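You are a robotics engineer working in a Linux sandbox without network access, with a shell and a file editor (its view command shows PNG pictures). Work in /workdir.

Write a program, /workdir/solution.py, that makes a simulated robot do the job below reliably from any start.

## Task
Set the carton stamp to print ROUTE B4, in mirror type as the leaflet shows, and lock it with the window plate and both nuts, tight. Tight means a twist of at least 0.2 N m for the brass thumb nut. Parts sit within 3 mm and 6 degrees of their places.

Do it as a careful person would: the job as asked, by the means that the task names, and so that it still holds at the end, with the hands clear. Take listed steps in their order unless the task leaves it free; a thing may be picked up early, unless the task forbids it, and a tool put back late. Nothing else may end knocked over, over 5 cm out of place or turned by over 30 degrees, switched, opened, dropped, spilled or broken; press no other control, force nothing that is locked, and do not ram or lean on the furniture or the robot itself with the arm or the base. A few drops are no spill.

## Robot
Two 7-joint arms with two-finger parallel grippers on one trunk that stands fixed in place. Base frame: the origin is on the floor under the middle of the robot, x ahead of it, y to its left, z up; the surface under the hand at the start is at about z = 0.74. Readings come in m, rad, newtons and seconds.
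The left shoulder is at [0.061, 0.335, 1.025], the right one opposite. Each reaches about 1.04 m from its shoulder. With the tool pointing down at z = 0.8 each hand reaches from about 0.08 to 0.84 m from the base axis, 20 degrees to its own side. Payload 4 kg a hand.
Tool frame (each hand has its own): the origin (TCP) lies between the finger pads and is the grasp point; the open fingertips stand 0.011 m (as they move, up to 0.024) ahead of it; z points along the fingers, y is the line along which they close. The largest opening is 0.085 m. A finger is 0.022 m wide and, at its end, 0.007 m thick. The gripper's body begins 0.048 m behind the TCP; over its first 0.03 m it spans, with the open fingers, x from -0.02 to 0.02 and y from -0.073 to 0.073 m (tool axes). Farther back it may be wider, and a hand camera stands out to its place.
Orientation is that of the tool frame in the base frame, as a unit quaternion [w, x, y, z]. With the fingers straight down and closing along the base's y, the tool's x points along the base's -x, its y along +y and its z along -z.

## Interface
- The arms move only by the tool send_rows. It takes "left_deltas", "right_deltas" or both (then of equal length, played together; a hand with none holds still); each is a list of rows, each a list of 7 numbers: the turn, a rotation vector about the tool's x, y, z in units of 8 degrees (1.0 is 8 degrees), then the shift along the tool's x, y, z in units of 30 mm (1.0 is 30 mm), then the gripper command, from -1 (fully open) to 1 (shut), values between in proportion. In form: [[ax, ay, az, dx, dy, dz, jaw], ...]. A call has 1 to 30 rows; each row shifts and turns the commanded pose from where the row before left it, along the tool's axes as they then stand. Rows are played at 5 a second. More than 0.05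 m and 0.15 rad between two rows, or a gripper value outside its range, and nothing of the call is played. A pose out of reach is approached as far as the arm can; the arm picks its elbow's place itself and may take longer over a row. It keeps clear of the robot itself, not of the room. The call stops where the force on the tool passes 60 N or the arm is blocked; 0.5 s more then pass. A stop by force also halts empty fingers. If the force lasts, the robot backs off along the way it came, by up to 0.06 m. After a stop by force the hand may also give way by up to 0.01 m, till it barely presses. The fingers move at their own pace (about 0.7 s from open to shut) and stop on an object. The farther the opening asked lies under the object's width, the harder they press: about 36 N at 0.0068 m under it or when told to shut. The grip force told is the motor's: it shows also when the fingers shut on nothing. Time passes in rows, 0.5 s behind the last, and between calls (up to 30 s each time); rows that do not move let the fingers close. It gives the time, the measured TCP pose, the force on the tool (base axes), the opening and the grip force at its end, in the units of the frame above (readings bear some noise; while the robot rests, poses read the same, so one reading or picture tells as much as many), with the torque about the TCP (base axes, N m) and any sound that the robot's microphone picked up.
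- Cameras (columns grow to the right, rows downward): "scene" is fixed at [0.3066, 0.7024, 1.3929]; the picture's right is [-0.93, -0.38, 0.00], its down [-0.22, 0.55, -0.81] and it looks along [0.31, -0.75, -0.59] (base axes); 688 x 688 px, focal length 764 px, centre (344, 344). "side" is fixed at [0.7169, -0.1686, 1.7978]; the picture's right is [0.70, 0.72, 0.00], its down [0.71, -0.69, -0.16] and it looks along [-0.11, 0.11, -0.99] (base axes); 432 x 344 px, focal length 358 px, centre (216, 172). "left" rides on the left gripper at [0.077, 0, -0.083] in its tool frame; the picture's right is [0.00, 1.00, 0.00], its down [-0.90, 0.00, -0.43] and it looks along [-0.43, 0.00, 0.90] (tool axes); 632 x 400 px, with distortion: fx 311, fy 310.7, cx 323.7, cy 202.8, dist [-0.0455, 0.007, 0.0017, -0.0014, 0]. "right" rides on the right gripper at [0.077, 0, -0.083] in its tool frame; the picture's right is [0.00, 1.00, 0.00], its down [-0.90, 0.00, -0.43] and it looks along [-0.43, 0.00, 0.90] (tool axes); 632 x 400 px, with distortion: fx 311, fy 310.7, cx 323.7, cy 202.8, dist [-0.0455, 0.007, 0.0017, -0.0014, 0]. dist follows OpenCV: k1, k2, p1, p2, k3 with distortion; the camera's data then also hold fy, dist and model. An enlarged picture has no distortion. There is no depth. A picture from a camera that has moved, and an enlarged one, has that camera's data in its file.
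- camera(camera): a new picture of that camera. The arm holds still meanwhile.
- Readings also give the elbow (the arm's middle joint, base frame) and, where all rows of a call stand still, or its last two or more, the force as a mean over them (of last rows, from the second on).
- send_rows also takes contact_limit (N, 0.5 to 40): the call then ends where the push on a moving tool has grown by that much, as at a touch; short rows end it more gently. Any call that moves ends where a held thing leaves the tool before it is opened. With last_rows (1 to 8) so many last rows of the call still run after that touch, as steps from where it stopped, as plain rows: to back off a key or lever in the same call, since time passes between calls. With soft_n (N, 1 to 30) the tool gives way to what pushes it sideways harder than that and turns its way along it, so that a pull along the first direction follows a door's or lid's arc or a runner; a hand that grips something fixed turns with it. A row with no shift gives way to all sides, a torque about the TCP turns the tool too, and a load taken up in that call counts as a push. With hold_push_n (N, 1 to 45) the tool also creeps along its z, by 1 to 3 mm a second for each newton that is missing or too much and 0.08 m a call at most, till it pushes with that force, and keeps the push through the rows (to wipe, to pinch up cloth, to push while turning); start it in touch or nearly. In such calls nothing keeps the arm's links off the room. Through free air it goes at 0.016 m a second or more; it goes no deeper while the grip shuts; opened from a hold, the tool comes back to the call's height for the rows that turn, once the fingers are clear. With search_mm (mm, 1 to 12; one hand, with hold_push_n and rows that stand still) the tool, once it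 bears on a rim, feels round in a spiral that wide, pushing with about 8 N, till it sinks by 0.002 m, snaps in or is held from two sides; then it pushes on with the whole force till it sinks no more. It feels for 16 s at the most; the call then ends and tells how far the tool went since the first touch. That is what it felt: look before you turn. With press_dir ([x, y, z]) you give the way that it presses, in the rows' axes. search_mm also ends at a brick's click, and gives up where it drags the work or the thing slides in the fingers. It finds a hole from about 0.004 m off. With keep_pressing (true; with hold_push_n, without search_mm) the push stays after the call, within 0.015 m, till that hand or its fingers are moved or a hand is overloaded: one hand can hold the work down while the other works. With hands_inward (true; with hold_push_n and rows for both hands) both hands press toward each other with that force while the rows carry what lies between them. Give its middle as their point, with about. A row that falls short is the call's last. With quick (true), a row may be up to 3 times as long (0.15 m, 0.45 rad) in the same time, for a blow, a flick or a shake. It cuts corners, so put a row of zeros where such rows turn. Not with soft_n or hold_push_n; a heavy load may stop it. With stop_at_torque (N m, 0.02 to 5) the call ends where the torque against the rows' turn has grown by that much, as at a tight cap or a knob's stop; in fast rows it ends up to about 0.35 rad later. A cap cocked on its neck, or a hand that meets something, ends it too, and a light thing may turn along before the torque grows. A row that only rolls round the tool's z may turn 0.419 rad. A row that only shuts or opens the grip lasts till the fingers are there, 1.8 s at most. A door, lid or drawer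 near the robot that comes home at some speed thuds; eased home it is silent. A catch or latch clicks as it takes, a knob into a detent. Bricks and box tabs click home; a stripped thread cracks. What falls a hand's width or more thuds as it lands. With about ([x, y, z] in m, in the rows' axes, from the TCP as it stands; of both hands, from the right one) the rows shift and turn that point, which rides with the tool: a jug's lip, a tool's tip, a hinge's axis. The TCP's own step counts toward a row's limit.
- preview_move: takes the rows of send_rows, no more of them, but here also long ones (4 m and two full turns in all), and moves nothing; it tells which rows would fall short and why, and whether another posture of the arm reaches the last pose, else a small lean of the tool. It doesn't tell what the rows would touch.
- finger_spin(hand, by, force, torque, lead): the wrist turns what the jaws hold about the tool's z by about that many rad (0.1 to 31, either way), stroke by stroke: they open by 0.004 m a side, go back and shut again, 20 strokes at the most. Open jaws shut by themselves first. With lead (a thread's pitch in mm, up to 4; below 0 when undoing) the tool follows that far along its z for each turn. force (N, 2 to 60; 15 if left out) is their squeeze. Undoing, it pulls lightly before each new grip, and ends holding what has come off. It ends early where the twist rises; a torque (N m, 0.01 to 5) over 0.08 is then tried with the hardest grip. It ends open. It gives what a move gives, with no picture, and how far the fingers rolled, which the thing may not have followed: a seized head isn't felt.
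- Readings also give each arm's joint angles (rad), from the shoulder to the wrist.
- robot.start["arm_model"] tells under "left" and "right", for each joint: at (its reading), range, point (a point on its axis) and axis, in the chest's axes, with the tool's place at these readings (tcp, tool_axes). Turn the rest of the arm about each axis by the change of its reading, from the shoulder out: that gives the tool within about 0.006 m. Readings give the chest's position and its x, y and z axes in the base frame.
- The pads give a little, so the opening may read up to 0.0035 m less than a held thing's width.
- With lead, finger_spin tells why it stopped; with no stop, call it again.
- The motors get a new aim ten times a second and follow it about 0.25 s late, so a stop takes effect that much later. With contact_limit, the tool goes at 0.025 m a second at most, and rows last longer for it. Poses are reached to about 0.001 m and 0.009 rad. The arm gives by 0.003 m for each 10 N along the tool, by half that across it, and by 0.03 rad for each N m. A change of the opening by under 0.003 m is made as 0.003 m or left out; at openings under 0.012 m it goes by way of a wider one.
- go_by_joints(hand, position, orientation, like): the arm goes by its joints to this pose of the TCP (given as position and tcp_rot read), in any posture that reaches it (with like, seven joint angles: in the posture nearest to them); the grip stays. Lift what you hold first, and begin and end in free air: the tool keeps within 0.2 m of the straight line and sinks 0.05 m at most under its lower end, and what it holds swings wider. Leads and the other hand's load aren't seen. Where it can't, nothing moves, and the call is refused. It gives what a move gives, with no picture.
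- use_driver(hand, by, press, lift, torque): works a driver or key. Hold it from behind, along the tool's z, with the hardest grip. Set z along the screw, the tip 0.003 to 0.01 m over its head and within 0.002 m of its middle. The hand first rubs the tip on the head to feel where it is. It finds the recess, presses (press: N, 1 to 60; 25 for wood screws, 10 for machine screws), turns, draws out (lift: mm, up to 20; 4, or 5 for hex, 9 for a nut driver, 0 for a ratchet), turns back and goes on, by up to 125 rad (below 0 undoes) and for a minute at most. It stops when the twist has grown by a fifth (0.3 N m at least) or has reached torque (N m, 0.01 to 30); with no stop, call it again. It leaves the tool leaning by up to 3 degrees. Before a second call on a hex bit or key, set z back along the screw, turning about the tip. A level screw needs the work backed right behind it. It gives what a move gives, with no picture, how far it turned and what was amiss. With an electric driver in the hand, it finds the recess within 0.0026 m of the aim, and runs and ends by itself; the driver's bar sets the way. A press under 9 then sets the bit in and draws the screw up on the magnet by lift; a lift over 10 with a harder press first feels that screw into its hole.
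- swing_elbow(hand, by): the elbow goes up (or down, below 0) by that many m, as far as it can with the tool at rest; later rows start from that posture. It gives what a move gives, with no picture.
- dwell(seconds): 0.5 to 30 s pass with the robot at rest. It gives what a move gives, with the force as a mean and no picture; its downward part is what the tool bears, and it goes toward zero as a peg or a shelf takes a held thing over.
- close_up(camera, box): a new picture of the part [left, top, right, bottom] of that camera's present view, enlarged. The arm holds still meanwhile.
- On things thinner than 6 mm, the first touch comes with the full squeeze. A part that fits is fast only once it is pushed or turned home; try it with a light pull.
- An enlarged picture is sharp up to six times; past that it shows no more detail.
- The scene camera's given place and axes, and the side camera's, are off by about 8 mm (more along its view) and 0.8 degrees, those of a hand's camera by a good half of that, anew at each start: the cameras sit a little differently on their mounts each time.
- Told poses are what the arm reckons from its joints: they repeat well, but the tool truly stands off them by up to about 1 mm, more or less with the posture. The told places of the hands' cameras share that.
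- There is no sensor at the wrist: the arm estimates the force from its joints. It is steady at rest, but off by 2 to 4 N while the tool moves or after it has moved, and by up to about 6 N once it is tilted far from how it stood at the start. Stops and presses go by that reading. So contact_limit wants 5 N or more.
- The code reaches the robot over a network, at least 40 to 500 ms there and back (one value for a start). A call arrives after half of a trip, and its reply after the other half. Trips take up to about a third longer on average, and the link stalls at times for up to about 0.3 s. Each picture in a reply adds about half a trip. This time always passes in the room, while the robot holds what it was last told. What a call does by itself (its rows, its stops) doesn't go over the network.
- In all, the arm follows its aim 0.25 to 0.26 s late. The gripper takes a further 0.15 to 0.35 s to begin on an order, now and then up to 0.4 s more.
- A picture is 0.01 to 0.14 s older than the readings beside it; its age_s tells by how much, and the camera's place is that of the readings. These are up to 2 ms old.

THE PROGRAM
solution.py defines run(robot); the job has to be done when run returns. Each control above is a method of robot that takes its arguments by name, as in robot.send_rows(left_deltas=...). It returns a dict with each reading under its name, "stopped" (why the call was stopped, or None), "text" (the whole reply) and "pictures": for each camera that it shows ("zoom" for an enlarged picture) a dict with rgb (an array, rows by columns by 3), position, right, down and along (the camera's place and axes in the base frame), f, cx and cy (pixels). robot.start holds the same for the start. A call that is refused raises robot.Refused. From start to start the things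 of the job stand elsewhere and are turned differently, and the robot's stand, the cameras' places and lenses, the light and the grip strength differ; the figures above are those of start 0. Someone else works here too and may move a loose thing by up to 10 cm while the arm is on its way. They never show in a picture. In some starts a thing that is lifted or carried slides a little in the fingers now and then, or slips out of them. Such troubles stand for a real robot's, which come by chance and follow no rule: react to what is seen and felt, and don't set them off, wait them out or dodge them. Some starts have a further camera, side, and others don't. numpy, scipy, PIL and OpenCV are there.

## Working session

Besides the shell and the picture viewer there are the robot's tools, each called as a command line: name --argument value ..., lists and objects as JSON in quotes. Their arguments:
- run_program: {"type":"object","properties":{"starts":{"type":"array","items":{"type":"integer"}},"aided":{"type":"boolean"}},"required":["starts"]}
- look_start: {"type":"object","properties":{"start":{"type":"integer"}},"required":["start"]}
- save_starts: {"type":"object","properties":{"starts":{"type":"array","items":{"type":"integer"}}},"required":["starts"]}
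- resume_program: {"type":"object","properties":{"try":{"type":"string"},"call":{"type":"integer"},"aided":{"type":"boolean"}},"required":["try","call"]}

Start 0 reads:
t: 0.0
left_position: [0.4424, 0.1251, 1.1077]
left_tcp_rot: [0.001, 0.001, 1.0, -0.001]
left_ft_force: [0.0, 0.0, 0.0]
left_torque: [0.0, 0.0, 0.0]
left_grip_width: 0.0852
left_grasp_force: 0.1
left_joint angles: [0.113, 0.337, -0.559, 1.306, 0.176, 1.546, 2.492]
left_elbow: [0.196, 0.321, 1.4231]
right_position: [0.4756, -0.2624, 1.0619]
right_tcp_rot: [0.001, 0.0, 1.0, 0.001]
right_ft_force: [0.0, 0.0, 0.0]
right_torque: [0.0, 0.0, 0.0]
right_grip_width: 0.0852
right_grasp_force: 0.0
right_joint angles: [-0.564, 0.485, -1.145, 1.466, 0.44, 1.47, 2.56]
right_elbow: [0.2171, -0.44, 1.4]
chest position: [0.0002, -0.0001, 1.0247]
chest axes: [[1.0, 0.0004, 0.0], [-0.0004, 1.0, 0.0], [0.0, 0.0, 1.0]]
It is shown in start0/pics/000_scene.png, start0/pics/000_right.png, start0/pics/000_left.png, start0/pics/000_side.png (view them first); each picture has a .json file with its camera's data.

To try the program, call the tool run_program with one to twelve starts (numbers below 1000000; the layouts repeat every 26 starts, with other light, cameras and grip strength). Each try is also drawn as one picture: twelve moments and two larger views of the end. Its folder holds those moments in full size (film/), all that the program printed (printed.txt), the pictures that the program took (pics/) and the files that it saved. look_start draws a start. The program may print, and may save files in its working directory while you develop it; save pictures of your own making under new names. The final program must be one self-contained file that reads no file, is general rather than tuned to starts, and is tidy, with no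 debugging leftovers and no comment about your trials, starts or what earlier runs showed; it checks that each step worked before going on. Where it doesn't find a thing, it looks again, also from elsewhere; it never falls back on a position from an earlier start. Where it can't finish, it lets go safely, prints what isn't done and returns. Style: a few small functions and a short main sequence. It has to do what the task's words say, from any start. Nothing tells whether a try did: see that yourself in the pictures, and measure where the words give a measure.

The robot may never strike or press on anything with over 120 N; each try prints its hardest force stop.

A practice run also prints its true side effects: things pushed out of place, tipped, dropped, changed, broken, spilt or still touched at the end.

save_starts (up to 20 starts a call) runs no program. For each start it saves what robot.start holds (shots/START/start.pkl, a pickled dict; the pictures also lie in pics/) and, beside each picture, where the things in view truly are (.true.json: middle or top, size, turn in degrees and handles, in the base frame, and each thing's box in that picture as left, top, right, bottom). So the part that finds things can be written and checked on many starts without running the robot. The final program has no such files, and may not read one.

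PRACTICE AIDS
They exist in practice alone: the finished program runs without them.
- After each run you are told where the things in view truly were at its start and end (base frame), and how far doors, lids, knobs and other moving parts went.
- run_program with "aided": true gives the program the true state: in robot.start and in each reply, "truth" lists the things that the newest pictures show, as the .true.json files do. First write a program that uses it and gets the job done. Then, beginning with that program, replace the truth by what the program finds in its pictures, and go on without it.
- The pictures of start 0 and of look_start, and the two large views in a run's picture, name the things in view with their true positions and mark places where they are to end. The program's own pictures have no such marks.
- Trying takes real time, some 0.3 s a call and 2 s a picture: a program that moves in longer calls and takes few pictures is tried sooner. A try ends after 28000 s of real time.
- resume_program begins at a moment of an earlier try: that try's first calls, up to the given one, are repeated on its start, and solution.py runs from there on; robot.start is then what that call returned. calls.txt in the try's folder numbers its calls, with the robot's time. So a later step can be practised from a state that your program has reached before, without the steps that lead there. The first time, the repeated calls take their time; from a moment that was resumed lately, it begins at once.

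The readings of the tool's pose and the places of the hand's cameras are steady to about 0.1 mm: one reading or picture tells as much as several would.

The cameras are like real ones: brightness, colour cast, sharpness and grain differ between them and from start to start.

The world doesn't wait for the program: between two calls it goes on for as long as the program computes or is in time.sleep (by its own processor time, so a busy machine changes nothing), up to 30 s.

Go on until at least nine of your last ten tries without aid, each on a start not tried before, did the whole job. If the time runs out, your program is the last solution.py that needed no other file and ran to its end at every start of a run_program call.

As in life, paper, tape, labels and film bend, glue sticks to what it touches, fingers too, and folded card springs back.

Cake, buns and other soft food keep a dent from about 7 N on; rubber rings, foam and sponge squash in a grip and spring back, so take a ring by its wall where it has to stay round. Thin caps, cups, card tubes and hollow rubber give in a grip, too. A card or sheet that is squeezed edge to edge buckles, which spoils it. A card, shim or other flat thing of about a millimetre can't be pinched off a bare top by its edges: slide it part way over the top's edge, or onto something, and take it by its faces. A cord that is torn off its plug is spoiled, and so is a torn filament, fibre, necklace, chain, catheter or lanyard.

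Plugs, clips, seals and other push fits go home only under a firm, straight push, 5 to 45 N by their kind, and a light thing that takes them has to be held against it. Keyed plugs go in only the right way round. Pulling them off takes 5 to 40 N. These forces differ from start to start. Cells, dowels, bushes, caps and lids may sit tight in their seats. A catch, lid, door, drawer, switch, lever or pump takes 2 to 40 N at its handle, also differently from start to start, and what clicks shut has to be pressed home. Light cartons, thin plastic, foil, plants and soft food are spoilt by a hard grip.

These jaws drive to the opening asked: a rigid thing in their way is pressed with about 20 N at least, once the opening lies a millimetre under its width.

```bash
cd /workdir; ls -laR . | head -50; for f in start0/pics/*.json; do echo $f; cat $f; echo; done; nproc; free -g; python3 -V
```

```text
.:
total 16
drwxr-xr-x  4 agent agent 4096 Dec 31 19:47 .
drwxr-xr-x 22 root  root  4096 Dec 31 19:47 ..
drwxr-xr-x  2 agent agent 4096 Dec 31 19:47 pics
drwxr-xr-x  3 agent agent 4096 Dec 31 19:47 start0

./pics:
total 8
drwxr-xr-x 2 agent agent 4096 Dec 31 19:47 .
drwxr-xr-x 4 agent agent 4096 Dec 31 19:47 ..

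./start0:
total 12
drwxr-xr-x 3 agent agent 4096 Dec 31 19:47 .
drwxr-xr-x 4 agent agent 4096 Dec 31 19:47 ..
drwxr-xr-x 2 agent agent 4096 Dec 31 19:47 pics

./start0/pics:
total 1580
drwxr-xr-x 2 agent agent   4096 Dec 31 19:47 .
drwxr-xr-x 3 agent agent   4096 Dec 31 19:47 ..
-rw-r--r-- 1 agent agent    272 Jan  1  1970 000_left.json
-rw-r--r-- 1 agent agent 369668 Jan  1  1970 000_left.png
-rw-r--r-- 1 agent agent    274 Jan  1  1970 000_right.json
-rw-r--r-- 1 agent agent 297673 Jan  1  1970 000_right.png
-rw-r--r-- 1 agent agent    198 Jan  1  1970 000_scene.json
-rw-r--r-- 1 agent agent 681488 Jan  1  1970 000_scene.png
-rw-r--r-- 1 agent agent    198 Jan  1  1970 000_side.json
-rw-r--r-- 1 agent agent 234826 Jan  1  1970 000_side.png
start0/pics/000_left.json
{"position": [0.3655, 0.1246, 1.19], "right": [0.0014, 1.0, -0.0007], "down": [0.9013, -0.001, 0.4331], "along": [0.4331, -0.0012, -0.9013], "f": 311.0, "cx": 323.7, "cy": 202.8, "fy": 310.7, "dist": [-0.0455, 0.007, 0.0017, -0.0014, 0], "model": "radial", "age_s": 0.028}
start0/pics/000_right.json
{"position": [0.3986, -0.2624, 1.1446], "right": [0.0001, 1.0, 0.0024], "down": [0.9016, -0.0011, 0.4326], "along": [0.4326, 0.0022, -0.9016], "f": 311.0, "cx": 323.7, "cy": 202.8, "fy": 310.7, "dist": [-0.0455, 0.007, 0.0017, -0.0014, 0], "model": "radial", "age_s": 0.039}
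start0/pics/000_scene.json
{"position": [0.3066, 0.7024, 1.3929], "right": [-0.9256, -0.3785, 0.0], "down": [-0.2236, 0.547, -0.8067], "along": [0.3053, -0.7467, -0.5909], "f": 763.8, "cx": 344.0, "cy": 344.0, "age_s": 0.037}
start0/pics/000_side.json
{"position": [0.7169, -0.1686, 1.7978], "right": [0.6976, 0.7165, 0.0], "down": [0.7078, -0.6891, -0.1553], "along": [-0.1113, 0.1084, -0.9879], "f": 358.1, "cx": 216.0, "cy": 172.0, "age_s": 0.042}
2
               total        used        free      shared  buff/cache   available
Mem:               3           0           3           0           0           3
Swap:              0           0           0
Python 3.13.15
```

View /workdir/start0/pics/000_scene.png

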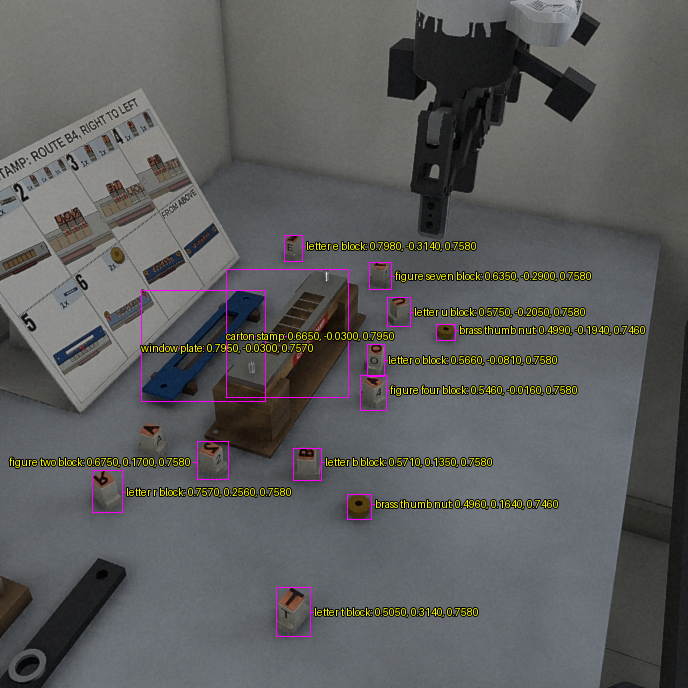

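View /workdir/start0/pics/000_right.png

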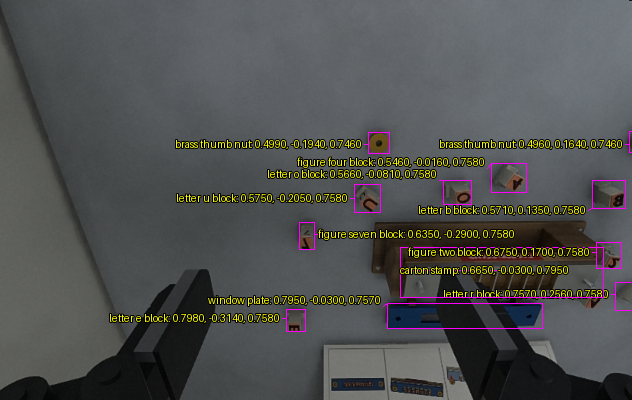

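View /workdir/start0/pics/000_left.png

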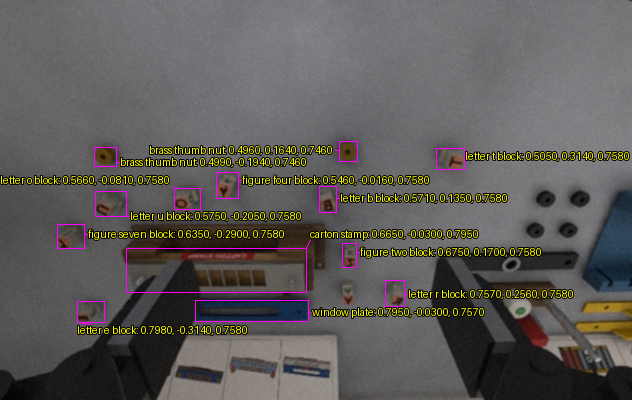

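View /workdir/start0/pics/000_side.png

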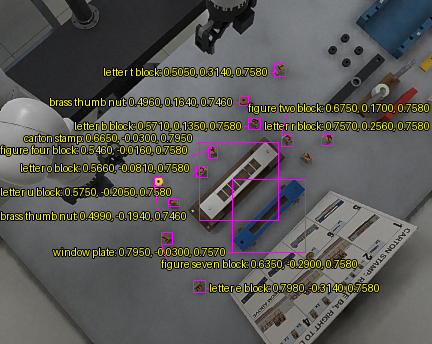

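save_starts --starts '[0,1,2,3,4,5,6,7,8,9,10,11,12]'

```text
shots/0: start.pkl, pics/000_scene.true.json, pics/000_right.true.json, pics/000_left.true.json, pics/000_side.true.json
shots/1: start.pkl, pics/000_scene.true.json, pics/000_right.true.json, pics/000_left.true.json, pics/000_side.true.json
shots/2: start.pkl, pics/000_scene.true.json, pics/000_right.true.json, pics/000_left.true.json, pics/000_side.true.json
shots/3: start.pkl, pics/000_scene.true.json, pics/000_right.true.json, pics/000_left.true.json, pics/000_side.true.json
shots/4: start.pkl, pics/000_scene.true.json, pics/000_right.true.json, pics/000_left.true.json, pics/000_side.true.json
shots/5: start.pkl, pics/000_scene.true.json, pics/000_right.true.json, pics/000_left.true.json, pics/000_side.true.json
shots/6: start.pkl, pics/000_scene.true.json, pics/000_right.true.json, pics/000_left.true.json, pics/000_side.true.json
shots/7: start.pkl, pics/000_scene.true.json, pics/000_right.true.json, pics/000_left.true.json, pics/000_side.true.json
shots/8: start.pkl, pics/000_scene.true.json, pics/000_right.true.json, pics/000_left.true.json, pics/000_side.true.json
shots/9: start.pkl, pics/000_scene.true.json, pics/000_right.true.json, pics/000_left.true.json, pics/000_side.true.json
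shots/10: start.pkl, pics/000_scene.true.json, pics/000_right.true.json, pics/000_left.true.json, pics/000_side.true.json
shots/11: start.pkl, pics/000_scene.true.json, pics/000_right.true.json, pics/000_left.true.json, pics/000_side.true.json
shots/12: start.pkl, pics/000_scene.true.json, pics/000_right.true.json, pics/000_left.true.json, pics/000_side.true.json
```

```bash
cd /workdir; python3 -c "
import numpy, scipy, cv2, PIL
print(numpy.__version__, scipy.__version__, cv2.__version__, PIL.__version__)"; pip list 2>/dev/null; fc-list | head; which gcc g++
```

```text
2.3.5 1.16.1 4.12.0 12.3.0bash: fc-list: command not found
which: no gcc in (/usr/local/sbin:/usr/local/bin:/usr/sbin:/usr/bin:/sbin:/bin)
which: no g++ in (/usr/local/sbin:/usr/local/bin:/usr/sbin:/usr/bin:/sbin:/bin)
```

save_starts --starts '[13,14,15,16,17,18,19,20,21,22,23,24,25]'

```text
shots/13: start.pkl, pics/000_scene.true.json, pics/000_right.true.json, pics/000_left.true.json, pics/000_side.true.json
shots/14: start.pkl, pics/000_scene.true.json, pics/000_right.true.json, pics/000_left.true.json, pics/000_side.true.json
shots/15: start.pkl, pics/000_scene.true.json, pics/000_right.true.json, pics/000_left.true.json, pics/000_side.true.json
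shots/16: start.pkl, pics/000_scene.true.json, pics/000_right.true.json, pics/000_left.true.json, pics/000_side.true.json
shots/17: start.pkl, pics/000_scene.true.json, pics/000_right.true.json, pics/000_left.true.json, pics/000_side.true.json
shots/18: start.pkl, pics/000_scene.true.json, pics/000_right.true.json, pics/000_left.true.json, pics/000_side.true.json
shots/19: start.pkl, pics/000_scene.true.json, pics/000_right.true.json, pics/000_left.true.json, pics/000_side.true.json
shots/20: start.pkl, pics/000_scene.true.json, pics/000_right.true.json, pics/000_left.true.json, pics/000_side.true.json
shots/21: start.pkl, pics/000_scene.true.json, pics/000_right.true.json, pics/000_left.true.json, pics/000_side.true.json
shots/22: start.pkl, pics/000_scene.true.json, pics/000_right.true.json, pics/000_left.true.json, pics/000_side.true.json
shots/23: start.pkl, pics/000_scene.true.json, pics/000_right.true.json, pics/000_left.true.json, pics/000_side.true.json
shots/24: start.pkl, pics/000_scene.true.json, pics/000_right.true.json, pics/000_left.true.json, pics/000_side.true.json
shots/25: start.pkl, pics/000_scene.true.json, pics/000_right.true.json, pics/000_left.true.json, pics/000_side.true.json
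```

```bash
cd /workdir; ls shots/0 shots/0/pics; cat shots/0/pics/000_scene.true.json; echo; python3 -c "
import pickle
d=pickle.load(open('shots/0/start.pkl','rb'))
for k,v in d.items():
    if k=='pictures':
        for c,p in v.items(): print(c,{a:(b if a!='rgb' else b.shape) for a,b in p.items()})
    else: print(k,':',v)
"
```

```text
shots/0:
pics
start.pkl

shots/0/pics:
000_left.json
000_left.png
000_left.true.json
000_right.json
000_right.png
000_right.true.json
000_scene.json
000_scene.png
000_scene.true.json
000_side.json
000_side.png
000_side.true.json
{"time_s": 0.0, "things": [{"name": "letter r block", "centre": [0.757, 0.256, 0.758], "size": [0.018, 0.03, 0.036], "yaw": 67.0, "tilt": 0, "foot_top_z": [0.74, 0.776], "box": [92, 470, 122, 512]}, {"name": "letter o block", "centre": [0.566, -0.081, 0.758], "size": [0.018, 0.03, 0.036], "yaw": -172.0, "tilt": 0, "foot_top_z": [0.74, 0.776], "box": [367, 344, 384, 376]}, {"name": "letter u block", "centre": [0.575, -0.205, 0.758], "size": [0.018, 0.03, 0.036], "yaw": -36.0, "tilt": 0, "foot_top_z": [0.74, 0.776], "box": [387, 297, 410, 326]}, {"name": "letter t block", "centre": [0.505, 0.314, 0.758], "size": [0.018, 0.03, 0.036], "yaw": 169.0, "tilt": 0, "foot_top_z": [0.74, 0.776], "box": [276, 587, 310, 636]}, {"name": "letter e block", "centre": [0.798, -0.314, 0.758], "size": [0.018, 0.03, 0.036], "yaw": 180.0, "tilt": 0, "foot_top_z": [0.74, 0.776], "box": [284, 235, 302, 261]}, {"name": "letter b block", "centre": [0.571, 0.135, 0.758], "size": [0.018, 0.03, 0.036], "yaw": 108.0, "tilt": 0, "foot_top_z": [0.74, 0.776], "box": [293, 448, 321, 480]}, {"name": "figure four block", "centre": [0.546, -0.016, 0.758], "size": [0.018, 0.03, 0.036], "yaw": -115.0, "tilt": 0, "foot_top_z": [0.74, 0.776], "box":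 [360, 375, 386, 410]}, {"name": "window plate", "centre": [0.795, -0.03, 0.757], "size": [0.256, 0.046, 0.006], "yaw": -90.0, "tilt": 0, "foot_top_z": [0.754, 0.76], "box": [141, 290, 265, 401]}, {"name": "brass thumb nut", "centre": [0.496, 0.164, 0.746], "size": [0.026, 0.026, 0.013], "yaw": -94.0, "tilt": 0, "foot_top_z": [0.74, 0.753], "box": [347, 494, 371, 519]}, {"name": "brass thumb nut", "centre": [0.499, -0.194, 0.746], "size": [0.026, 0.026, 0.013], "yaw": 141.0, "tilt": 0, "foot_top_z": [0.74, 0.753], "box": [436, 324, 455, 340]}, {"name": "figure seven block", "centre": [0.635, -0.29, 0.758], "size": [0.018, 0.03, 0.036], "yaw": -95.0, "tilt": 0, "foot_top_z": [0.74, 0.776], "box": [369, 262, 391, 289]}, {"name": "carton stamp", "centre": [0.665, -0.03, 0.795], "size": [0.26, 0.052, 0.091], "yaw": -90.0, "tilt": 0, "foot_top_z": [0.749, 0.84], "box": [226, 269, 348, 397]}, {"name": "figure two block", "centre": [0.675, 0.17, 0.758], "size": [0.018, 0.03, 0.036], "yaw": -96.0, "tilt": 0, "foot_top_z": [0.74, 0.776], "box": [197, 441, 228, 479]}]}
stopped : None
text : t: 0.0
left_position: [0.4424, 0.1251, 1.1077]
left_tcp_rot: [0.001, 0.001, 1.0, -0.001]
left_ft_force: [0.0, 0.0, 0.0]
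left_torque: [0.0, 0.0, 0.0]
left_grip_width: 0.0852
left_grasp_force: 0.1
left_joint angles: [0.113, 0.337, -0.559, 1.306, 0.176, 1.546, 2.492]
left_elbow: [0.196, 0.321, 1.4231]
right_position: [0.4756, -0.2624, 1.0619]
right_tcp_rot: [0.001, 0.0, 1.0, 0.001]
right_ft_force: [0.0, 0.0, 0.0]
right_torque: [0.0, 0.0, 0.0]
right_grip_width: 0.0852
right_grasp_force: 0.0
right_joint angles: [-0.564, 0.485, -1.145, 1.466, 0.44, 1.47, 2.56]
right_elbow: [0.2171, -0.44, 1.4]
chest position: [0.0002, -0.0001, 1.0247]
chest axes: [[1.0, 0.0004, 0.0], [-0.0004, 1.0, 0.0], [0.0, 0.0, 1.0]]
t : 0.0
left_position : [0.4424, 0.1251, 1.1077]
left_tcp_rot : [0.001, 0.001, 1.0, -0.001]
left_ft_force : [0.0, 0.0, 0.0]
left_torque : [0.0, 0.0, 0.0]
left_grip_width : 0.0852
left_grasp_force : 0.1
left_joint angles : [0.113, 0.337, -0.559, 1.306, 0.176, 1.546, 2.492]
left_elbow : [0.196, 0.321, 1.4231]
right_position : [0.4756, -0.2624, 1.0619]
right_tcp_rot : [0.001, 0.0, 1.0, 0.001]
right_ft_force : [0.0, 0.0, 0.0]
right_torque : [0.0, 0.0, 0.0]
right_grip_width : 0.0852
right_grasp_force : 0.0
right_joint angles : [-0.564, 0.485, -1.145, 1.466, 0.44, 1.47, 2.56]
right_elbow : [0.2171, -0.44, 1.4]
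chest position : [0.0002, -0.0001, 1.0247]
chest axes : [[1.0, 0.0004, 0.0], [-0.0004, 1.0, 0.0], [0.0, 0.0, 1.0]]
scene {'position': array([0.3066, 0.7024, 1.3929]), 'right': array([-0.9256, -0.3785,  0.    ]), 'down': array([-0.2236,  0.547 , -0.8067]), 'along': array([ 0.3053, -0.7467, -0.5909]), 'f': 763.8, 'cx': 344.0, 'cy': 344.0, 'age_s': 0.037, 'rgb': (688, 688, 3)}
right {'position': array([ 0.3986, -0.2624,  1.1446]), 'right': array([1.0e-04, 1.0e+00, 2.4e-03]), 'down': array([ 0.9016, -0.0011,  0.4326]), 'along': array([ 0.4326,  0.0022, -0.9016]), 'f': 311.0, 'cx': 323.7, 'cy': 202.8, 'fy': 310.7, 'dist': array([-0.0455,  0.007 ,  0.0017, -0.0014,  0.    ]), 'model': 'radial', 'age_s': 0.039, 'rgb': (400, 632, 3)}
left {'position': array([0.3655, 0.1246, 1.19  ]), 'right': array([ 1.4e-03,  1.0e+00, -7.0e-04]), 'down': array([ 0.9013, -0.001 ,  0.4331]), 'along': array([ 0.4331, -0.0012, -0.9013]), 'f': 311.0, 'cx': 323.7, 'cy': 202.8, 'fy': 310.7, 'dist': array([-0.0455,  0.007 ,  0.0017, -0.0014,  0.    ]), 'model': 'radial', 'age_s': 0.028, 'rgb': (400, 632, 3)}
side {'position': array([ 0.7169, -0.1686,  1.7978]), 'right': array([0.6976, 0.7165, 0.    ]), 'down': array([ 0.7078, -0.6891, -0.1553]), 'along': array([-0.1113,  0.1084, -0.9879]), 'f': 358.1, 'cx': 216.0, 'cy': 172.0, 'age_s': 0.042, 'rgb': (344, 432, 3)}
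arm_model : {'left': {'at': [0.11327, 0.33667, -0.55868, 1.30498, 0.17628, 1.54636, 2.49303], 'range': [[-3.05433, 3.05433], [-2.19911, 2.19911], [-3.05433, 3.05433], [0.03491, 2.53073], [-3.05433, 3.05433], [-2.04204, 2.04204], [-3.05433, 3.05433]], 'point': [[0.06, 0.33, -0.1284], [0.0606, 0.3353, 0.0], [0.1304, 0.3338, 0.1986], [0.1957, 0.321, 0.3982], [0.3577, 0.1898, 0.3947], [0.4419, 0.1255, 0.3923], [0.4421, 0.1252, 0.2249]], 'axis': [[0.0, 0.0, -1.0], [0.1129, 0.9936, 0.0], [0.3283, -0.0373, 0.9438], [0.5929, 0.786, -0.1752], [0.7957, -0.6053, -0.0224], [0.6054, 0.7959, 0.0001], [0.0017, -0.0012, -1.0]], 'slides': [False, False, False, False, False, False, False], 'tcp': [0.4424, 0.125, 0.0828], 'tool_axes': [[-1.0, 0.0018, -0.0017], [0.0018, 1.0, -0.0012], [0.0017, -0.0012, -1.0]]}, 'right': {'at': [-0.56374, 0.48468, -1.14494, 1.46608, 0.43982, 1.46992, 2.5611], 'range': [[-3.05433, 3.05433], [-2.19911, 2.19911], [-3.05433, 3.05433], [0.03491, 2.53073], [-3.05433, 3.05433], [-2.04204, 2.04204], [-3.05433, 3.05433]], 'point': [[0.06, -0.33, -0.1284], [0.0571, -0.3345, 0.0], [0.1366, -0.3923, 0.1861], [0.2165, -0.4397, 0.375], [0.3871, -0.3211, 0.3571], [0.4752, -0.2632, 0.3466], [0.4753, -0.2628, 0.1791]], 'axis': [[0.0, 0.0, 1.0], [0.5343, 0.8453, 0.0], [-0.3939, 0.249, -0.8848], [-0.4604, 0.7797, 0.4244], [-0.8324, -0.5453, 0.099], [-0.5479, 0.8365, 0.0007], [-0.0011, -0.0015, 1.0]], 'slides': [False, False, False, False, False, False, False], 'tcp': [0.4754, -0.2626, 0.0371], 'tool_axes': [[-1.0, 0.0007, -0.0011], [0.0007, 1.0, 0.0015], [0.0011, 0.0015, -1.0]]}}
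```

```bash
cd /workdir; cat > dump.py <<'E'
import json,glob,pickle,numpy as np
for s in range(26):
    d=pickle.load(open(f'shots/{s}/start.pkl','rb'))
    th={}
    for f in sorted(glob.glob(f'shots/{s}/pics/*.true.json')):
        for t in json.load(open(f))['things']:
            th[(t['name'],tuple(t['centre']))]=t
    print('== start',s,list(d['pictures']),'L',d['left_position'],d['left_tcp_rot'],'R',d['right_position'],d['right_tcp_rot'],'chest',d['chest position'], 'scene',d['pictures']['scene']['position'])
    print('   '+'; '.join(f"{k[0].replace('letter ','').replace(' block','').replace('figure ','').replace('brass thumb ','')} {t['centre']} {t['yaw']:.0f}"+(f" {t['size']}" if 'stamp' in k[0] or 'plate' in k[0] else '') for k,t in sorted(th.items())))
E
python3 dump.py
```

```text
== start 0 ['scene', 'right', 'left', 'side'] L [0.4424, 0.1251, 1.1077] [0.001, 0.001, 1.0, -0.001] R [0.4756, -0.2624, 1.0619] [0.001, 0.0, 1.0, 0.001] chest [0.0002, -0.0001, 1.0247] scene [0.3066 0.7024 1.3929]
   nut [0.496, 0.164, 0.746] -94; nut [0.499, -0.194, 0.746] 141; carton stamp [0.665, -0.03, 0.795] -90 [0.26, 0.052, 0.091]; four [0.546, -0.016, 0.758] -115; seven [0.635, -0.29, 0.758] -95; two [0.675, 0.17, 0.758] -96; b [0.571, 0.135, 0.758] 108; e [0.798, -0.314, 0.758] 180; o [0.566, -0.081, 0.758] -172; r [0.757, 0.256, 0.758] 67; t [0.505, 0.314, 0.758] 169; u [0.575, -0.205, 0.758] -36; window plate [0.795, -0.03, 0.757] -90 [0.256, 0.046, 0.006]
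== start 1 ['scene', 'right', 'left', 'side'] L [0.427, 0.1682, 1.0922] [-0.001, -0.001, 1.0, 0.0] R [0.4544, -0.2982, 1.0771] [0.0, 0.0, 1.0, 0.0] chest [0.0001, 0.0, 1.025] scene [0.4223 0.607  1.5619]
   nut [0.574, 0.011, 0.746] -83; nut [0.628, -0.102, 0.746] 81; carton stamp [0.715, 0.07, 0.795] -90 [0.26, 0.052, 0.091]; four [0.586, -0.249, 0.758] 73; seven [0.685, -0.19, 0.758] -95; b [0.51, 0.077, 0.758] -80; e [0.719, -0.144, 0.758] -32; o [0.447, -0.06, 0.758] 121; r [0.475, 0.241, 0.758] -18; t [0.724, 0.359, 0.758] -56; u [0.678, -0.246, 0.758] -18; window plate [0.845, 0.07, 0.757] -90 [0.256, 0.046, 0.006]
== start 2 ['scene', 'right', 'left', 'side'] L [0.4002, 0.2267, 1.1296] [0.0, 0.0, 1.0, 0.0] R [0.445, -0.1177, 1.0417] [0.0, 0.001, 1.0, 0.001] chest [-0.0001, 0.0001, 1.0248] scene [0.3657 0.6029 1.5437]
   nut [0.72, -0.19, 0.746] 39; nut [0.735, 0.228, 0.746] -80; carton stamp [0.665, 0.07, 0.795] -90 [0.26, 0.052, 0.091]; four [0.744, 0.106, 0.758] -14; seven [0.635, -0.19, 0.758] -95; b [0.715, 0.339, 0.758] -127; e [0.587, 0.074, 0.758] -14; o [0.775, -0.179, 0.758] 78; r [0.779, 0.323, 0.758] 157; t [0.45, 0.063, 0.758] 97; u [0.533, 0.05, 0.758] 156; window plate [0.795, 0.07, 0.757] -90 [0.256, 0.046, 0.006]
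== start 3 ['scene', 'right', 'left', 'side'] L [0.4304, 0.1634, 1.0874] [0.001, -0.002, 1.0, 0.0] R [0.409, -0.2102, 1.1329] [0.001, 0.0, 1.0, 0.0] chest [-0.0, -0.0001, 1.0248] scene [0.7137 0.5928 1.4975]
   nut [0.426, -0.339, 0.746] -155; nut [0.623, 0.133, 0.746] 64; carton stamp [0.665, -0.08, 0.795] -90 [0.26, 0.052, 0.091]; four [0.529, -0.045, 0.758] 92; two [0.675, 0.12, 0.758] -96; b [0.844, -0.064, 0.758] -6; e [0.555, 0.052, 0.758] -144; o [0.745, -0.269, 0.758] -3; r [0.498, 0.229, 0.758] -32; t [0.59, -0.059, 0.758] 2; u [0.549, -0.273, 0.758] 38; window plate [0.795, -0.08, 0.757] -90 [0.256, 0.046, 0.006]
== start 4 ['scene', 'right', 'left', 'side'] L [0.4086, 0.2104, 1.095] [0.0, 0.0, 1.0, 0.0] R [0.48, -0.2549, 1.0743] [0.0, 0.0, 1.0, 0.0] chest [0.0002, 0.0, 1.025] scene [0.4664 0.5871 1.6525]
   nut [0.64, 0.024, 0.746] 112; nut [0.783, 0.214, 0.746] -52; carton stamp [0.715, 0.07, 0.795] -90 [0.26, 0.052, 0.091]; four [0.693, -0.137, 0.758] 31; seven [0.685, -0.19, 0.758] -95; b [0.616, 0.148, 0.758] -164; e [0.466, 0.002, 0.758] 7; o [0.643, -0.299, 0.758] 102; r [0.525, 0.165, 0.758] 27; t [0.737, 0.377, 0.758] 115; u [0.511, -0.135, 0.758] -109; window plate [0.845, 0.07, 0.757] -90 [0.256, 0.046, 0.006]
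== start 5 ['scene', 'right', 'left', 'side'] L [0.4079, 0.2122, 1.1023] [0.0, 0.0, 1.0, 0.0] R [0.4353, -0.1473, 1.133] [0.0, 0.001, 1.0, 0.0] chest [-0.0001, 0.0001, 1.0247] scene [0.1581 0.5809 1.3724]
   nut [0.522, -0.161, 0.746] 142; nut [0.616, 0.204, 0.746] -136; carton stamp [0.665, 0.02, 0.795] -90 [0.26, 0.052, 0.091]; four [0.609, -0.187, 0.758] 111; seven [0.635, -0.24, 0.758] -95; two [0.675, 0.22, 0.758] -96; b [0.533, 0.042, 0.758] -104; e [0.594, -0.074, 0.758] -18; o [0.47, 0.052, 0.758] 37; r [0.535, 0.132, 0.758] 94; t [0.606, 0.259, 0.758] 70; u [0.542, -0.005, 0.758] 76; window plate [0.795, 0.02, 0.757] -90 [0.256, 0.046, 0.006]
== start 6 ['scene', 'right', 'left', 'side'] L [0.445, 0.1175, 1.091] [0.0, -0.001, 1.0, 0.0] R [0.4074, -0.2125, 1.0891] [0.0, 0.0, 1.0, 0.001] chest [0.0, -0.0, 1.0247] scene [0.0402 0.8115 1.6677]
   nut [0.413, 0.0, 0.746] 167; nut [0.554, 0.067, 0.746] 126; carton stamp [0.665, -0.08, 0.795] -90 [0.26, 0.052, 0.091]; four [0.556, -0.128, 0.758] -155; seven [0.635, -0.34, 0.758] -95; two [0.675, 0.12, 0.758] -96; b [0.597, 0.137, 0.758] -25; e [0.503, -0.126, 0.758] -103; o [0.607, -0.28, 0.758] -7; r [0.581, 0.221, 0.758] 132; t [0.686, 0.179, 0.758] 10; u [0.793, -0.282, 0.758] 14; window plate [0.795, -0.08, 0.757] -90 [0.256, 0.046, 0.006]
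== start 7 ['scene', 'right', 'left', 'side'] L [0.4466, 0.1101, 1.0638] [0.0, 0.0, 1.0, 0.0] R [0.4111, -0.2057, 1.1432] [0.0, 0.0, 1.0, 0.001] chest [-0.0, -0.0001, 1.0247] scene [0.3277 0.6488 1.4164]
   nut [0.548, 0.122, 0.746] -36; nut [0.607, 0.068, 0.746] -97; carton stamp [0.715, -0.03, 0.795] -90 [0.26, 0.052, 0.091]; four [0.749, -0.243, 0.758] 130; two [0.725, 0.17, 0.758] -96; b [0.55, 0.064, 0.758] 104; e [0.566, -0.079, 0.758] -120; o [0.743, -0.333, 0.758] -68; r [0.561, 0.288, 0.758] 158; t [0.744, 0.247, 0.758] 99; u [0.571, -0.226, 0.758] 71; window plate [0.845, -0.03, 0.757] -90 [0.256, 0.046, 0.006]
== start 8 ['scene', 'right', 'left', 'side'] L [0.409, 0.2097, 1.1136] [-0.001, 0.0, 1.0, 0.0] R [0.4297, -0.1609, 1.135] [-0.001, -0.001, 1.0, 0.001] chest [-0.0, -0.0001, 1.025] scene [-0.0671  0.7745  1.6246]
   nut [0.422, 0.016, 0.746] 65; nut [0.556, 0.16, 0.746] -154; carton stamp [0.665, 0.07, 0.795] -90 [0.26, 0.052, 0.091]; four [0.559, -0.128, 0.758] -143; seven [0.635, -0.19, 0.758] -95; two [0.675, 0.27, 0.758] -96; b [0.583, 0.347, 0.758] -103; e [0.72, -0.131, 0.758] -154; o [0.542, 0.093, 0.758] -65; r [0.782, 0.313, 0.758] -11; t [0.672, 0.342, 0.758] 127; u [0.584, 0.049, 0.758] 79; window plate [0.795, 0.07, 0.757] -90 [0.256, 0.046, 0.006]
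== start 9 ['scene', 'right', 'left', 'side'] L [0.448, 0.1027, 1.0936] [0.0, -0.001, 1.0, 0.0] R [0.4553, -0.2968, 1.0475] [0.001, 0.0, 1.0, 0.002] chest [-0.0, -0.0001, 1.0248] scene [0.5342 0.4619 1.6188]
   nut [0.492, 0.056, 0.746] 71; nut [0.519, 0.006, 0.746] 95; carton stamp [0.665, -0.08, 0.795] -90 [0.26, 0.052, 0.091]; four [0.605, -0.155, 0.758] 176; seven [0.635, -0.34, 0.758] -95; two [0.675, 0.12, 0.758] -96; b [0.564, -0.204, 0.758] -8; e [0.492, -0.247, 0.758] -91; o [0.591, -0.362, 0.758] -168; r [0.798, 0.211, 0.758] -103; t [0.59, 0.202, 0.758] 102; u [0.7, -0.292, 0.758] -169; window plate [0.795, -0.076, 0.757] -88 [0.256, 0.046, 0.006]
== start 10 ['scene', 'right', 'left', 'side'] L [0.4237, 0.1785, 1.093] [-0.001, 0.0, 1.0, 0.0] R [0.4195, -0.1872, 1.0897] [0.0, -0.001, 1.0, 0.0] chest [0.0002, 0.0002, 1.0249] scene [0.366  0.6619 1.4012]
   nut [0.522, -0.013, 0.746] 41; nut [0.532, 0.152, 0.746] 26; carton stamp [0.665, 0.02, 0.795] -90 [0.26, 0.052, 0.091]; four [0.499, -0.12, 0.758] 64; seven [0.635, -0.24, 0.758] -95; two [0.675, 0.22, 0.758] -96; b [0.533, 0.046, 0.758] 163; e [0.624, -0.364, 0.758] -172; o [0.728, -0.081, 0.758] -107; r [0.671, 0.306, 0.758] -130; t [0.739, 0.034, 0.758] 56; u [0.573, -0.07, 0.758] 106; window plate [0.795, 0.02, 0.757] -90 [0.256, 0.046, 0.006]
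== start 11 ['scene', 'right', 'left', 'side'] L [0.3942, 0.2365, 1.1179] [0.0, 0.0, 1.0, 0.0] R [0.4461, -0.1097, 1.0732] [0.001, 0.0, 1.0, 0.001] chest [-0.0001, 0.0, 1.0248] scene [0.3514 0.6517 1.6742]
   nut [0.578, 0.048, 0.746] 5; nut [0.581, 0.274, 0.746] -66; carton stamp [0.665, 0.12, 0.795] -90 [0.26, 0.052, 0.091]; four [0.545, 0.164, 0.758] -121; seven [0.635, -0.14, 0.758] -95; b [0.676, 0.377, 0.758] -131; e [0.879, -0.168, 0.758] 31; o [0.664, -0.092, 0.758] -72; r [0.456, 0.191, 0.758] -15; t [0.732, 0.199, 0.758] -171; u [0.439, 0.084, 0.758] -19; window plate [0.8, 0.114, 0.757] -90 [0.256, 0.046, 0.006]
== start 12 ['scene', 'right', 'left', 'side'] L [0.4149, 0.1975, 1.0725] [0.0, -0.001, 1.0, 0.0] R [0.4326, -0.1566, 1.0864] [0.001, 0.0, 1.0, -0.002] chest [-0.0, -0.0, 1.0248] scene [0.212  0.7077 1.3735]
   nut [0.487, 0.148, 0.746] 116; nut [0.56, -0.077, 0.746] 18; carton stamp [0.665, 0.02, 0.795] -90 [0.26, 0.052, 0.091]; four [0.59, -0.163, 0.758] 144; seven [0.635, -0.24, 0.758] -95; two [0.675, 0.22, 0.758] -96; b [0.636, 0.334, 0.758] 17; e [0.558, 0.084, 0.758] -17; o [0.72, -0.186, 0.758] -69; r [0.624, 0.229, 0.758] 130; t [0.927, 0.295, 0.758] -133; u [0.539, 0.015, 0.758] -152; window plate [0.795, 0.02, 0.757] -90 [0.256, 0.046, 0.006]
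== start 13 ['scene', 'right', 'left', 'side'] L [0.4267, 0.1698, 1.1194] [0.001, 0.001, 1.0, -0.001] R [0.4854, -0.2449, 1.0558] [0.001, 0.0, 1.0, 0.0] chest [0.0, 0.0001, 1.025] scene [0.2391 0.5975 1.4248]
   nut [0.539, -0.054, 0.746] -44; nut [0.62, 0.282, 0.746] 123; carton stamp [0.665, 0.02, 0.795] -90 [0.26, 0.052, 0.091]; four [0.73, -0.158, 0.758] -58; seven [0.635, -0.24, 0.758] -95; two [0.675, 0.22, 0.758] -96; b [0.739, 0.155, 0.758] -17; e [0.665, -0.178, 0.758] -141; o [0.449, -0.136, 0.758] 20; r [0.705, 0.344, 0.758] -3; t [0.506, 0.17, 0.758] 46; u [0.774, -0.252, 0.758] -50; window plate [0.795, 0.02, 0.757] -90 [0.256, 0.046, 0.006]
== start 14 ['scene', 'right', 'left', 'side'] L [0.4933, 0.2279, 1.0353] [0.0, 0.0, 1.0, 0.0] R [0.4224, -0.181, 1.0694] [0.001, -0.002, 1.0, -0.002] chest [-0.0001, -0.0, 1.0248] scene [0.1169 0.8538 1.7467]
   arch post [0.77, 0.408, 0.817] 90; black thumb nut [0.575, 0.482, 0.746] 90; nut [0.478, 0.049, 0.746] -138; nut [0.56, 0.162, 0.746] -54; carton stamp [0.665, -0.03, 0.795] -90 [0.26, 0.052, 0.091]; four [0.474, -0.161, 0.758] 57; seven [0.635, -0.29, 0.758] -95; two [0.675, 0.17, 0.758] -96; a [0.755, 0.17, 0.758] -88; b [0.565, 0.23, 0.758] 31; e [0.602, -0.087, 0.758] -31; o [0.475, -0.044, 0.758] 32; r [0.68, 0.26, 0.758] 76; t [0.561, -0.118, 0.758] -180; u [0.739, 0.122, 0.758] 179; window plate [0.795, -0.03, 0.757] -90 [0.256, 0.046, 0.006]
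== start 15 ['scene', 'right', 'left', 'side'] L [0.4321, 0.1575, 1.098] [0.0, -0.001, 1.0, 0.0] R [0.3885, -0.2457, 1.1284] [0.001, 0.0, 1.0, 0.001] chest [0.0001, 0.0001, 1.0248] scene [0.0556 1.2988 1.7333]
   nut [0.509, -0.119, 0.746] -81; nut [0.604, 0.307, 0.746] -55; carton stamp [0.665, 0.02, 0.795] -90 [0.26, 0.052, 0.091]; four [0.747, -0.175, 0.758] 18; seven [0.635, -0.24, 0.758] -95; two [0.675, 0.22, 0.758] -96; b [0.494, -0.053, 0.758] 142; e [0.579, -0.137, 0.758] 141; o [0.678, -0.234, 0.758] -180; r [0.734, 0.339, 0.758] -124; t [0.568, -0.043, 0.758] -150; u [0.609, -0.385, 0.758] -40; window plate [0.795, 0.02, 0.757] -90 [0.256, 0.046, 0.006]
== start 16 ['scene', 'right', 'left', 'side'] L [0.3971, 0.2324, 1.1121] [0.0, 0.0, 1.0, 0.0] R [0.4403, -0.1319, 1.0858] [0.0, 0.0, 1.0, 0.0] chest [0.0001, -0.0, 1.0248] scene [0.2569 0.7927 1.3847]
   nut [0.471, 0.041, 0.746] -171; nut [0.702, 0.38, 0.746] -127; carton stamp [0.665, 0.07, 0.795] -90 [0.26, 0.052, 0.091]; four [0.524, -0.18, 0.758] -121; seven [0.635, -0.19, 0.758] -95; b [0.602, 0.357, 0.758] -135; e [0.74, 0.049, 0.758] 161; o [0.53, -0.024, 0.758] 8; r [0.622, 0.305, 0.758] -110; t [0.764, 0.408, 0.758] 90; u [0.481, -0.054, 0.758] 123; window plate [0.795, 0.07, 0.757] -90 [0.256, 0.046, 0.006]
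== start 17 ['scene', 'right', 'left', 'side'] L [0.4171, 0.1935, 1.0722] [0.0, 0.0, 1.0, 0.0] R [0.4415, -0.1282, 1.0795] [0.0, 0.0, 1.0, 0.0] chest [-0.0002, 0.0001, 1.0247] scene [0.3599 0.468  1.6144]
   nut [0.591, 0.052, 0.746] -15; nut [0.617, -0.141, 0.746] 150; carton stamp [0.715, 0.07, 0.795] -90 [0.26, 0.052, 0.091]; four [0.745, -0.178, 0.758] -88; seven [0.685, -0.19, 0.758] -95; two [0.725, 0.27, 0.758] -96; b [0.537, 0.232, 0.758] 69; e [0.641, 0.101, 0.758] 163; o [0.784, 0.11, 0.758] -88; r [0.609, 0.206, 0.758] -74; t [0.629, 0.32, 0.758] 2; u [0.578, 0.15, 0.758] 162; window plate [0.845, 0.07, 0.757] -90 [0.256, 0.046, 0.006]
== start 18 ['scene', 'right', 'left', 'side'] L [0.4059, 0.2156, 1.1378] [0.0, 0.0, 1.0, 0.0] R [0.4441, -0.1199, 1.0996] [0.0, 0.001, 1.0, 0.0] chest [-0.0, 0.0, 1.0248] scene [0.4428 0.6268 1.6114]
   nut [0.578, 0.188, 0.746] 54; nut [0.742, -0.147, 0.746] 129; carton stamp [0.665, 0.02, 0.795] -90 [0.26, 0.052, 0.091]; four [0.564, -0.082, 0.758] 32; seven [0.635, -0.24, 0.758] -95; b [0.616, 0.318, 0.758] 141; e [0.554, 0.035, 0.758] 155; o [0.745, -0.321, 0.758] 32; r [0.451, 0.255, 0.758] 129; t [0.584, 0.367, 0.758] -175; u [0.763, -0.217, 0.758] -148; window plate [0.795, 0.02, 0.757] -90 [0.256, 0.046, 0.006]
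== start 19 ['scene', 'right', 'left', 'side'] L [0.4492, 0.0984, 1.0619] [0.0, 0.0, 1.0, 0.0] R [0.3772, -0.2637, 1.1221] [0.0, 0.0, 1.0, 0.0] chest [-0.0, -0.0001, 1.025] scene [0.4289 0.6946 1.4735]
   nut [0.505, 0.144, 0.746] -88; nut [0.563, -0.088, 0.746] 60; carton stamp [0.665, 0.02, 0.795] -90 [0.26, 0.052, 0.091]; four [0.523, -0.247, 0.758] 123; seven [0.635, -0.24, 0.758] -95; two [0.675, 0.22, 0.758] -96; a [0.755, 0.22, 0.758] -88; b [0.816, 0.32, 0.758] 98; e [0.754, -0.223, 0.758] -32; o [0.491, -0.092, 0.758] -122; r [0.664, 0.343, 0.758] -71; t [0.573, 0.039, 0.758] -169; u [0.741, -0.304, 0.758] -27; window plate [0.794, 0.025, 0.757] -89 [0.256, 0.046, 0.006]
== start 20 ['scene', 'right', 'left', 'side'] L [0.4027, 0.2237, 1.1054] [0.0, -0.003, 1.0, -0.001] R [0.4254, -0.1742, 1.1271] [0.0, -0.001, 1.0, 0.0] chest [0.0, 0.0, 1.0248] scene [0.3852 0.6071 1.617 ]
   nut [0.54, 0.106, 0.746] -23; nut [0.571, 0.266, 0.746] -160; carton stamp [0.665, 0.12, 0.795] -90 [0.26, 0.052, 0.091]; four [0.713, -0.085, 0.758] -83; seven [0.635, -0.14, 0.758] -95; b [0.678, 0.442, 0.758] 137; e [0.635, -0.271, 0.758] 107; o [0.524, 0.021, 0.758] 176; r [0.729, 0.376, 0.758] -62; t [0.734, 0.266, 0.758] 122; u [0.743, -0.151, 0.758] 171; window plate [0.798, 0.12, 0.757] -89 [0.256, 0.046, 0.006]
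== start 21 ['scene', 'right', 'left', 'side'] L [0.5047, 0.2008, 1.046] [0.0, 0.0, 1.0, 0.0] R [0.409, -0.209, 1.0945] [-0.001, -0.003, 1.0, 0.001] chest [-0.0002, -0.0001, 1.0248] scene [0.3596 0.7192 1.3592]
   arch post [0.77, 0.358, 0.817] 90; black thumb nut [0.575, 0.432, 0.746] 90; black thumb nut [0.633, 0.432, 0.746] 90; nut [0.428, 0.069, 0.746] 161; nut [0.506, -0.148, 0.746] 124; carton stamp [0.665, -0.08, 0.795] -90 [0.26, 0.052, 0.091]; four [0.544, -0.197, 0.758] -176; two [0.675, 0.12, 0.758] -96; a [0.755, 0.12, 0.758] -88; b [0.748, 0.189, 0.758] 132; e [0.811, -0.249, 0.758] -19; o [0.497, 0.043, 0.758] 2; r [0.526, 0.208, 0.758] 42; t [0.747, -0.095, 0.758] 2; u [0.456, -0.129, 0.758] 104; window plate [0.795, -0.08, 0.757] -90 [0.256, 0.046, 0.006]
== start 22 ['scene', 'right', 'left', 'side'] L [0.4314, 0.1592, 1.0667] [0.001, 0.0, 1.0, 0.001] R [0.4182, -0.1906, 1.0881] [0.001, 0.0, 1.0, 0.001] chest [0.0, 0.0, 1.0249] scene [0.2018 0.8838 1.6986]
   nut [0.484, -0.073, 0.746] -173; nut [0.582, -0.041, 0.746] -26; carton stamp [0.665, 0.02, 0.795] -90 [0.26, 0.052, 0.091]; four [0.693, -0.184, 0.758] -95; seven [0.635, -0.24, 0.758] -95; two [0.675, 0.22, 0.758] -96; b [0.707, 0.321, 0.758] 157; e [0.74, -0.112, 0.758] 35; o [0.521, -0.173, 0.758] -73; r [0.566, 0.066, 0.758] -38; t [0.536, 0.225, 0.758] 142; u [0.586, 0.008, 0.758] -87; window plate [0.795, 0.02, 0.757] -90 [0.256, 0.046, 0.006]
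== start 23 ['scene', 'right', 'left', 'side'] L [0.4262, 0.1735, 1.1238] [0.0, 0.0, 1.0, 0.0] R [0.4208, -0.1854, 1.1251] [0.0, 0.0, 1.0, 0.0] chest [-0.0001, 0.0, 1.0249] scene [ 0.4606 -0.4663  1.5885]
   nut [0.469, 0.002, 0.746] 79; nut [0.577, 0.098, 0.746] 111; carton stamp [0.665, -0.03, 0.795] -90 [0.26, 0.052, 0.091]; four [0.75, -0.227, 0.758] -119; seven [0.635, -0.29, 0.758] -95; two [0.675, 0.17, 0.758] -96; b [0.576, 0.157, 0.758] 179; e [0.583, -0.103, 0.758] 35; o [0.431, -0.09, 0.758] -77; r [0.603, 0.331, 0.758] -127; t [0.734, -0.101, 0.758] -55; u [0.544, -0.003, 0.758] -67; window plate [0.795, -0.03, 0.757] -90 [0.256, 0.046, 0.006]
== start 24 ['scene', 'right', 'left', 'side'] L [0.4342, 0.1516, 1.0964] [0.0, -0.002, 1.0, -0.001] R [0.4969, -0.2213, 1.0404] [0.001, 0.0, 1.0, 0.001] chest [-0.0001, -0.0001, 1.0248] scene [0.3544 0.6187 1.4391]
   nut [0.561, -0.2, 0.746] 155; nut [0.758, -0.169, 0.746] 83; carton stamp [0.665, 0.02, 0.795] -90 [0.26, 0.052, 0.091]; four [0.876, -0.224, 0.758] 131; seven [0.635, -0.24, 0.758] -95; two [0.675, 0.22, 0.758] -96; b [0.589, 0.198, 0.758] 44; e [0.604, -0.337, 0.758] -1; o [0.564, 0.096, 0.758] 54; r [0.638, 0.287, 0.758] 87; t [0.734, 0.129, 0.758] 170; u [0.546, -0.052, 0.758] -59; window plate [0.795, 0.02, 0.757] -90 [0.256, 0.046, 0.006]
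== start 25 ['scene', 'right', 'left', 'side'] L [0.4318, 0.1567, 1.1043] [-0.001, 0.0, 1.0, -0.001] R [0.4002, -0.2273, 1.1393] [0.001, 0.0, 1.0, 0.001] chest [-0.0001, 0.0, 1.0247] scene [-0.0979  1.1426  1.7957]
   nut [0.497, 0.097, 0.746] 95; nut [0.58, 0.119, 0.746] 138; carton stamp [0.665, -0.03, 0.795] -90 [0.26, 0.052, 0.091]; four [0.667, -0.238, 0.758] -172; two [0.675, 0.17, 0.758] -96; b [0.591, 0.285, 0.758] -13; e [0.578, -0.099, 0.758] -173; o [0.511, -0.169, 0.758] -43; r [0.818, 0.221, 0.758] -81; t [0.717, 0.215, 0.758] 59; u [0.576, -0.022, 0.758] 112; window plate [0.795, -0.03, 0.757] -90 [0.256, 0.046, 0.006]
```

```bash
cd /workdir; python3 -c "
import pickle,cv2,numpy as np
ims=[]
for s in range(12):
    d=pickle.load(open(f'shots/{s}/start.pkl','rb'))
    im=d['pictures']['scene']['rgb'][...,::-1]
    im=cv2.resize(im,(480,480),interpolation=cv2.INTER_AREA).copy()
    cv2.putText(im,str(s),(5,25),0,1,(0,255,255),2)
    ims.append(im)
cv2.imwrite('m.png',np.vstack([np.hstack(ims[i*4:i*4+4]) for i in range(3)]))
"
```

```text
(no output)
```

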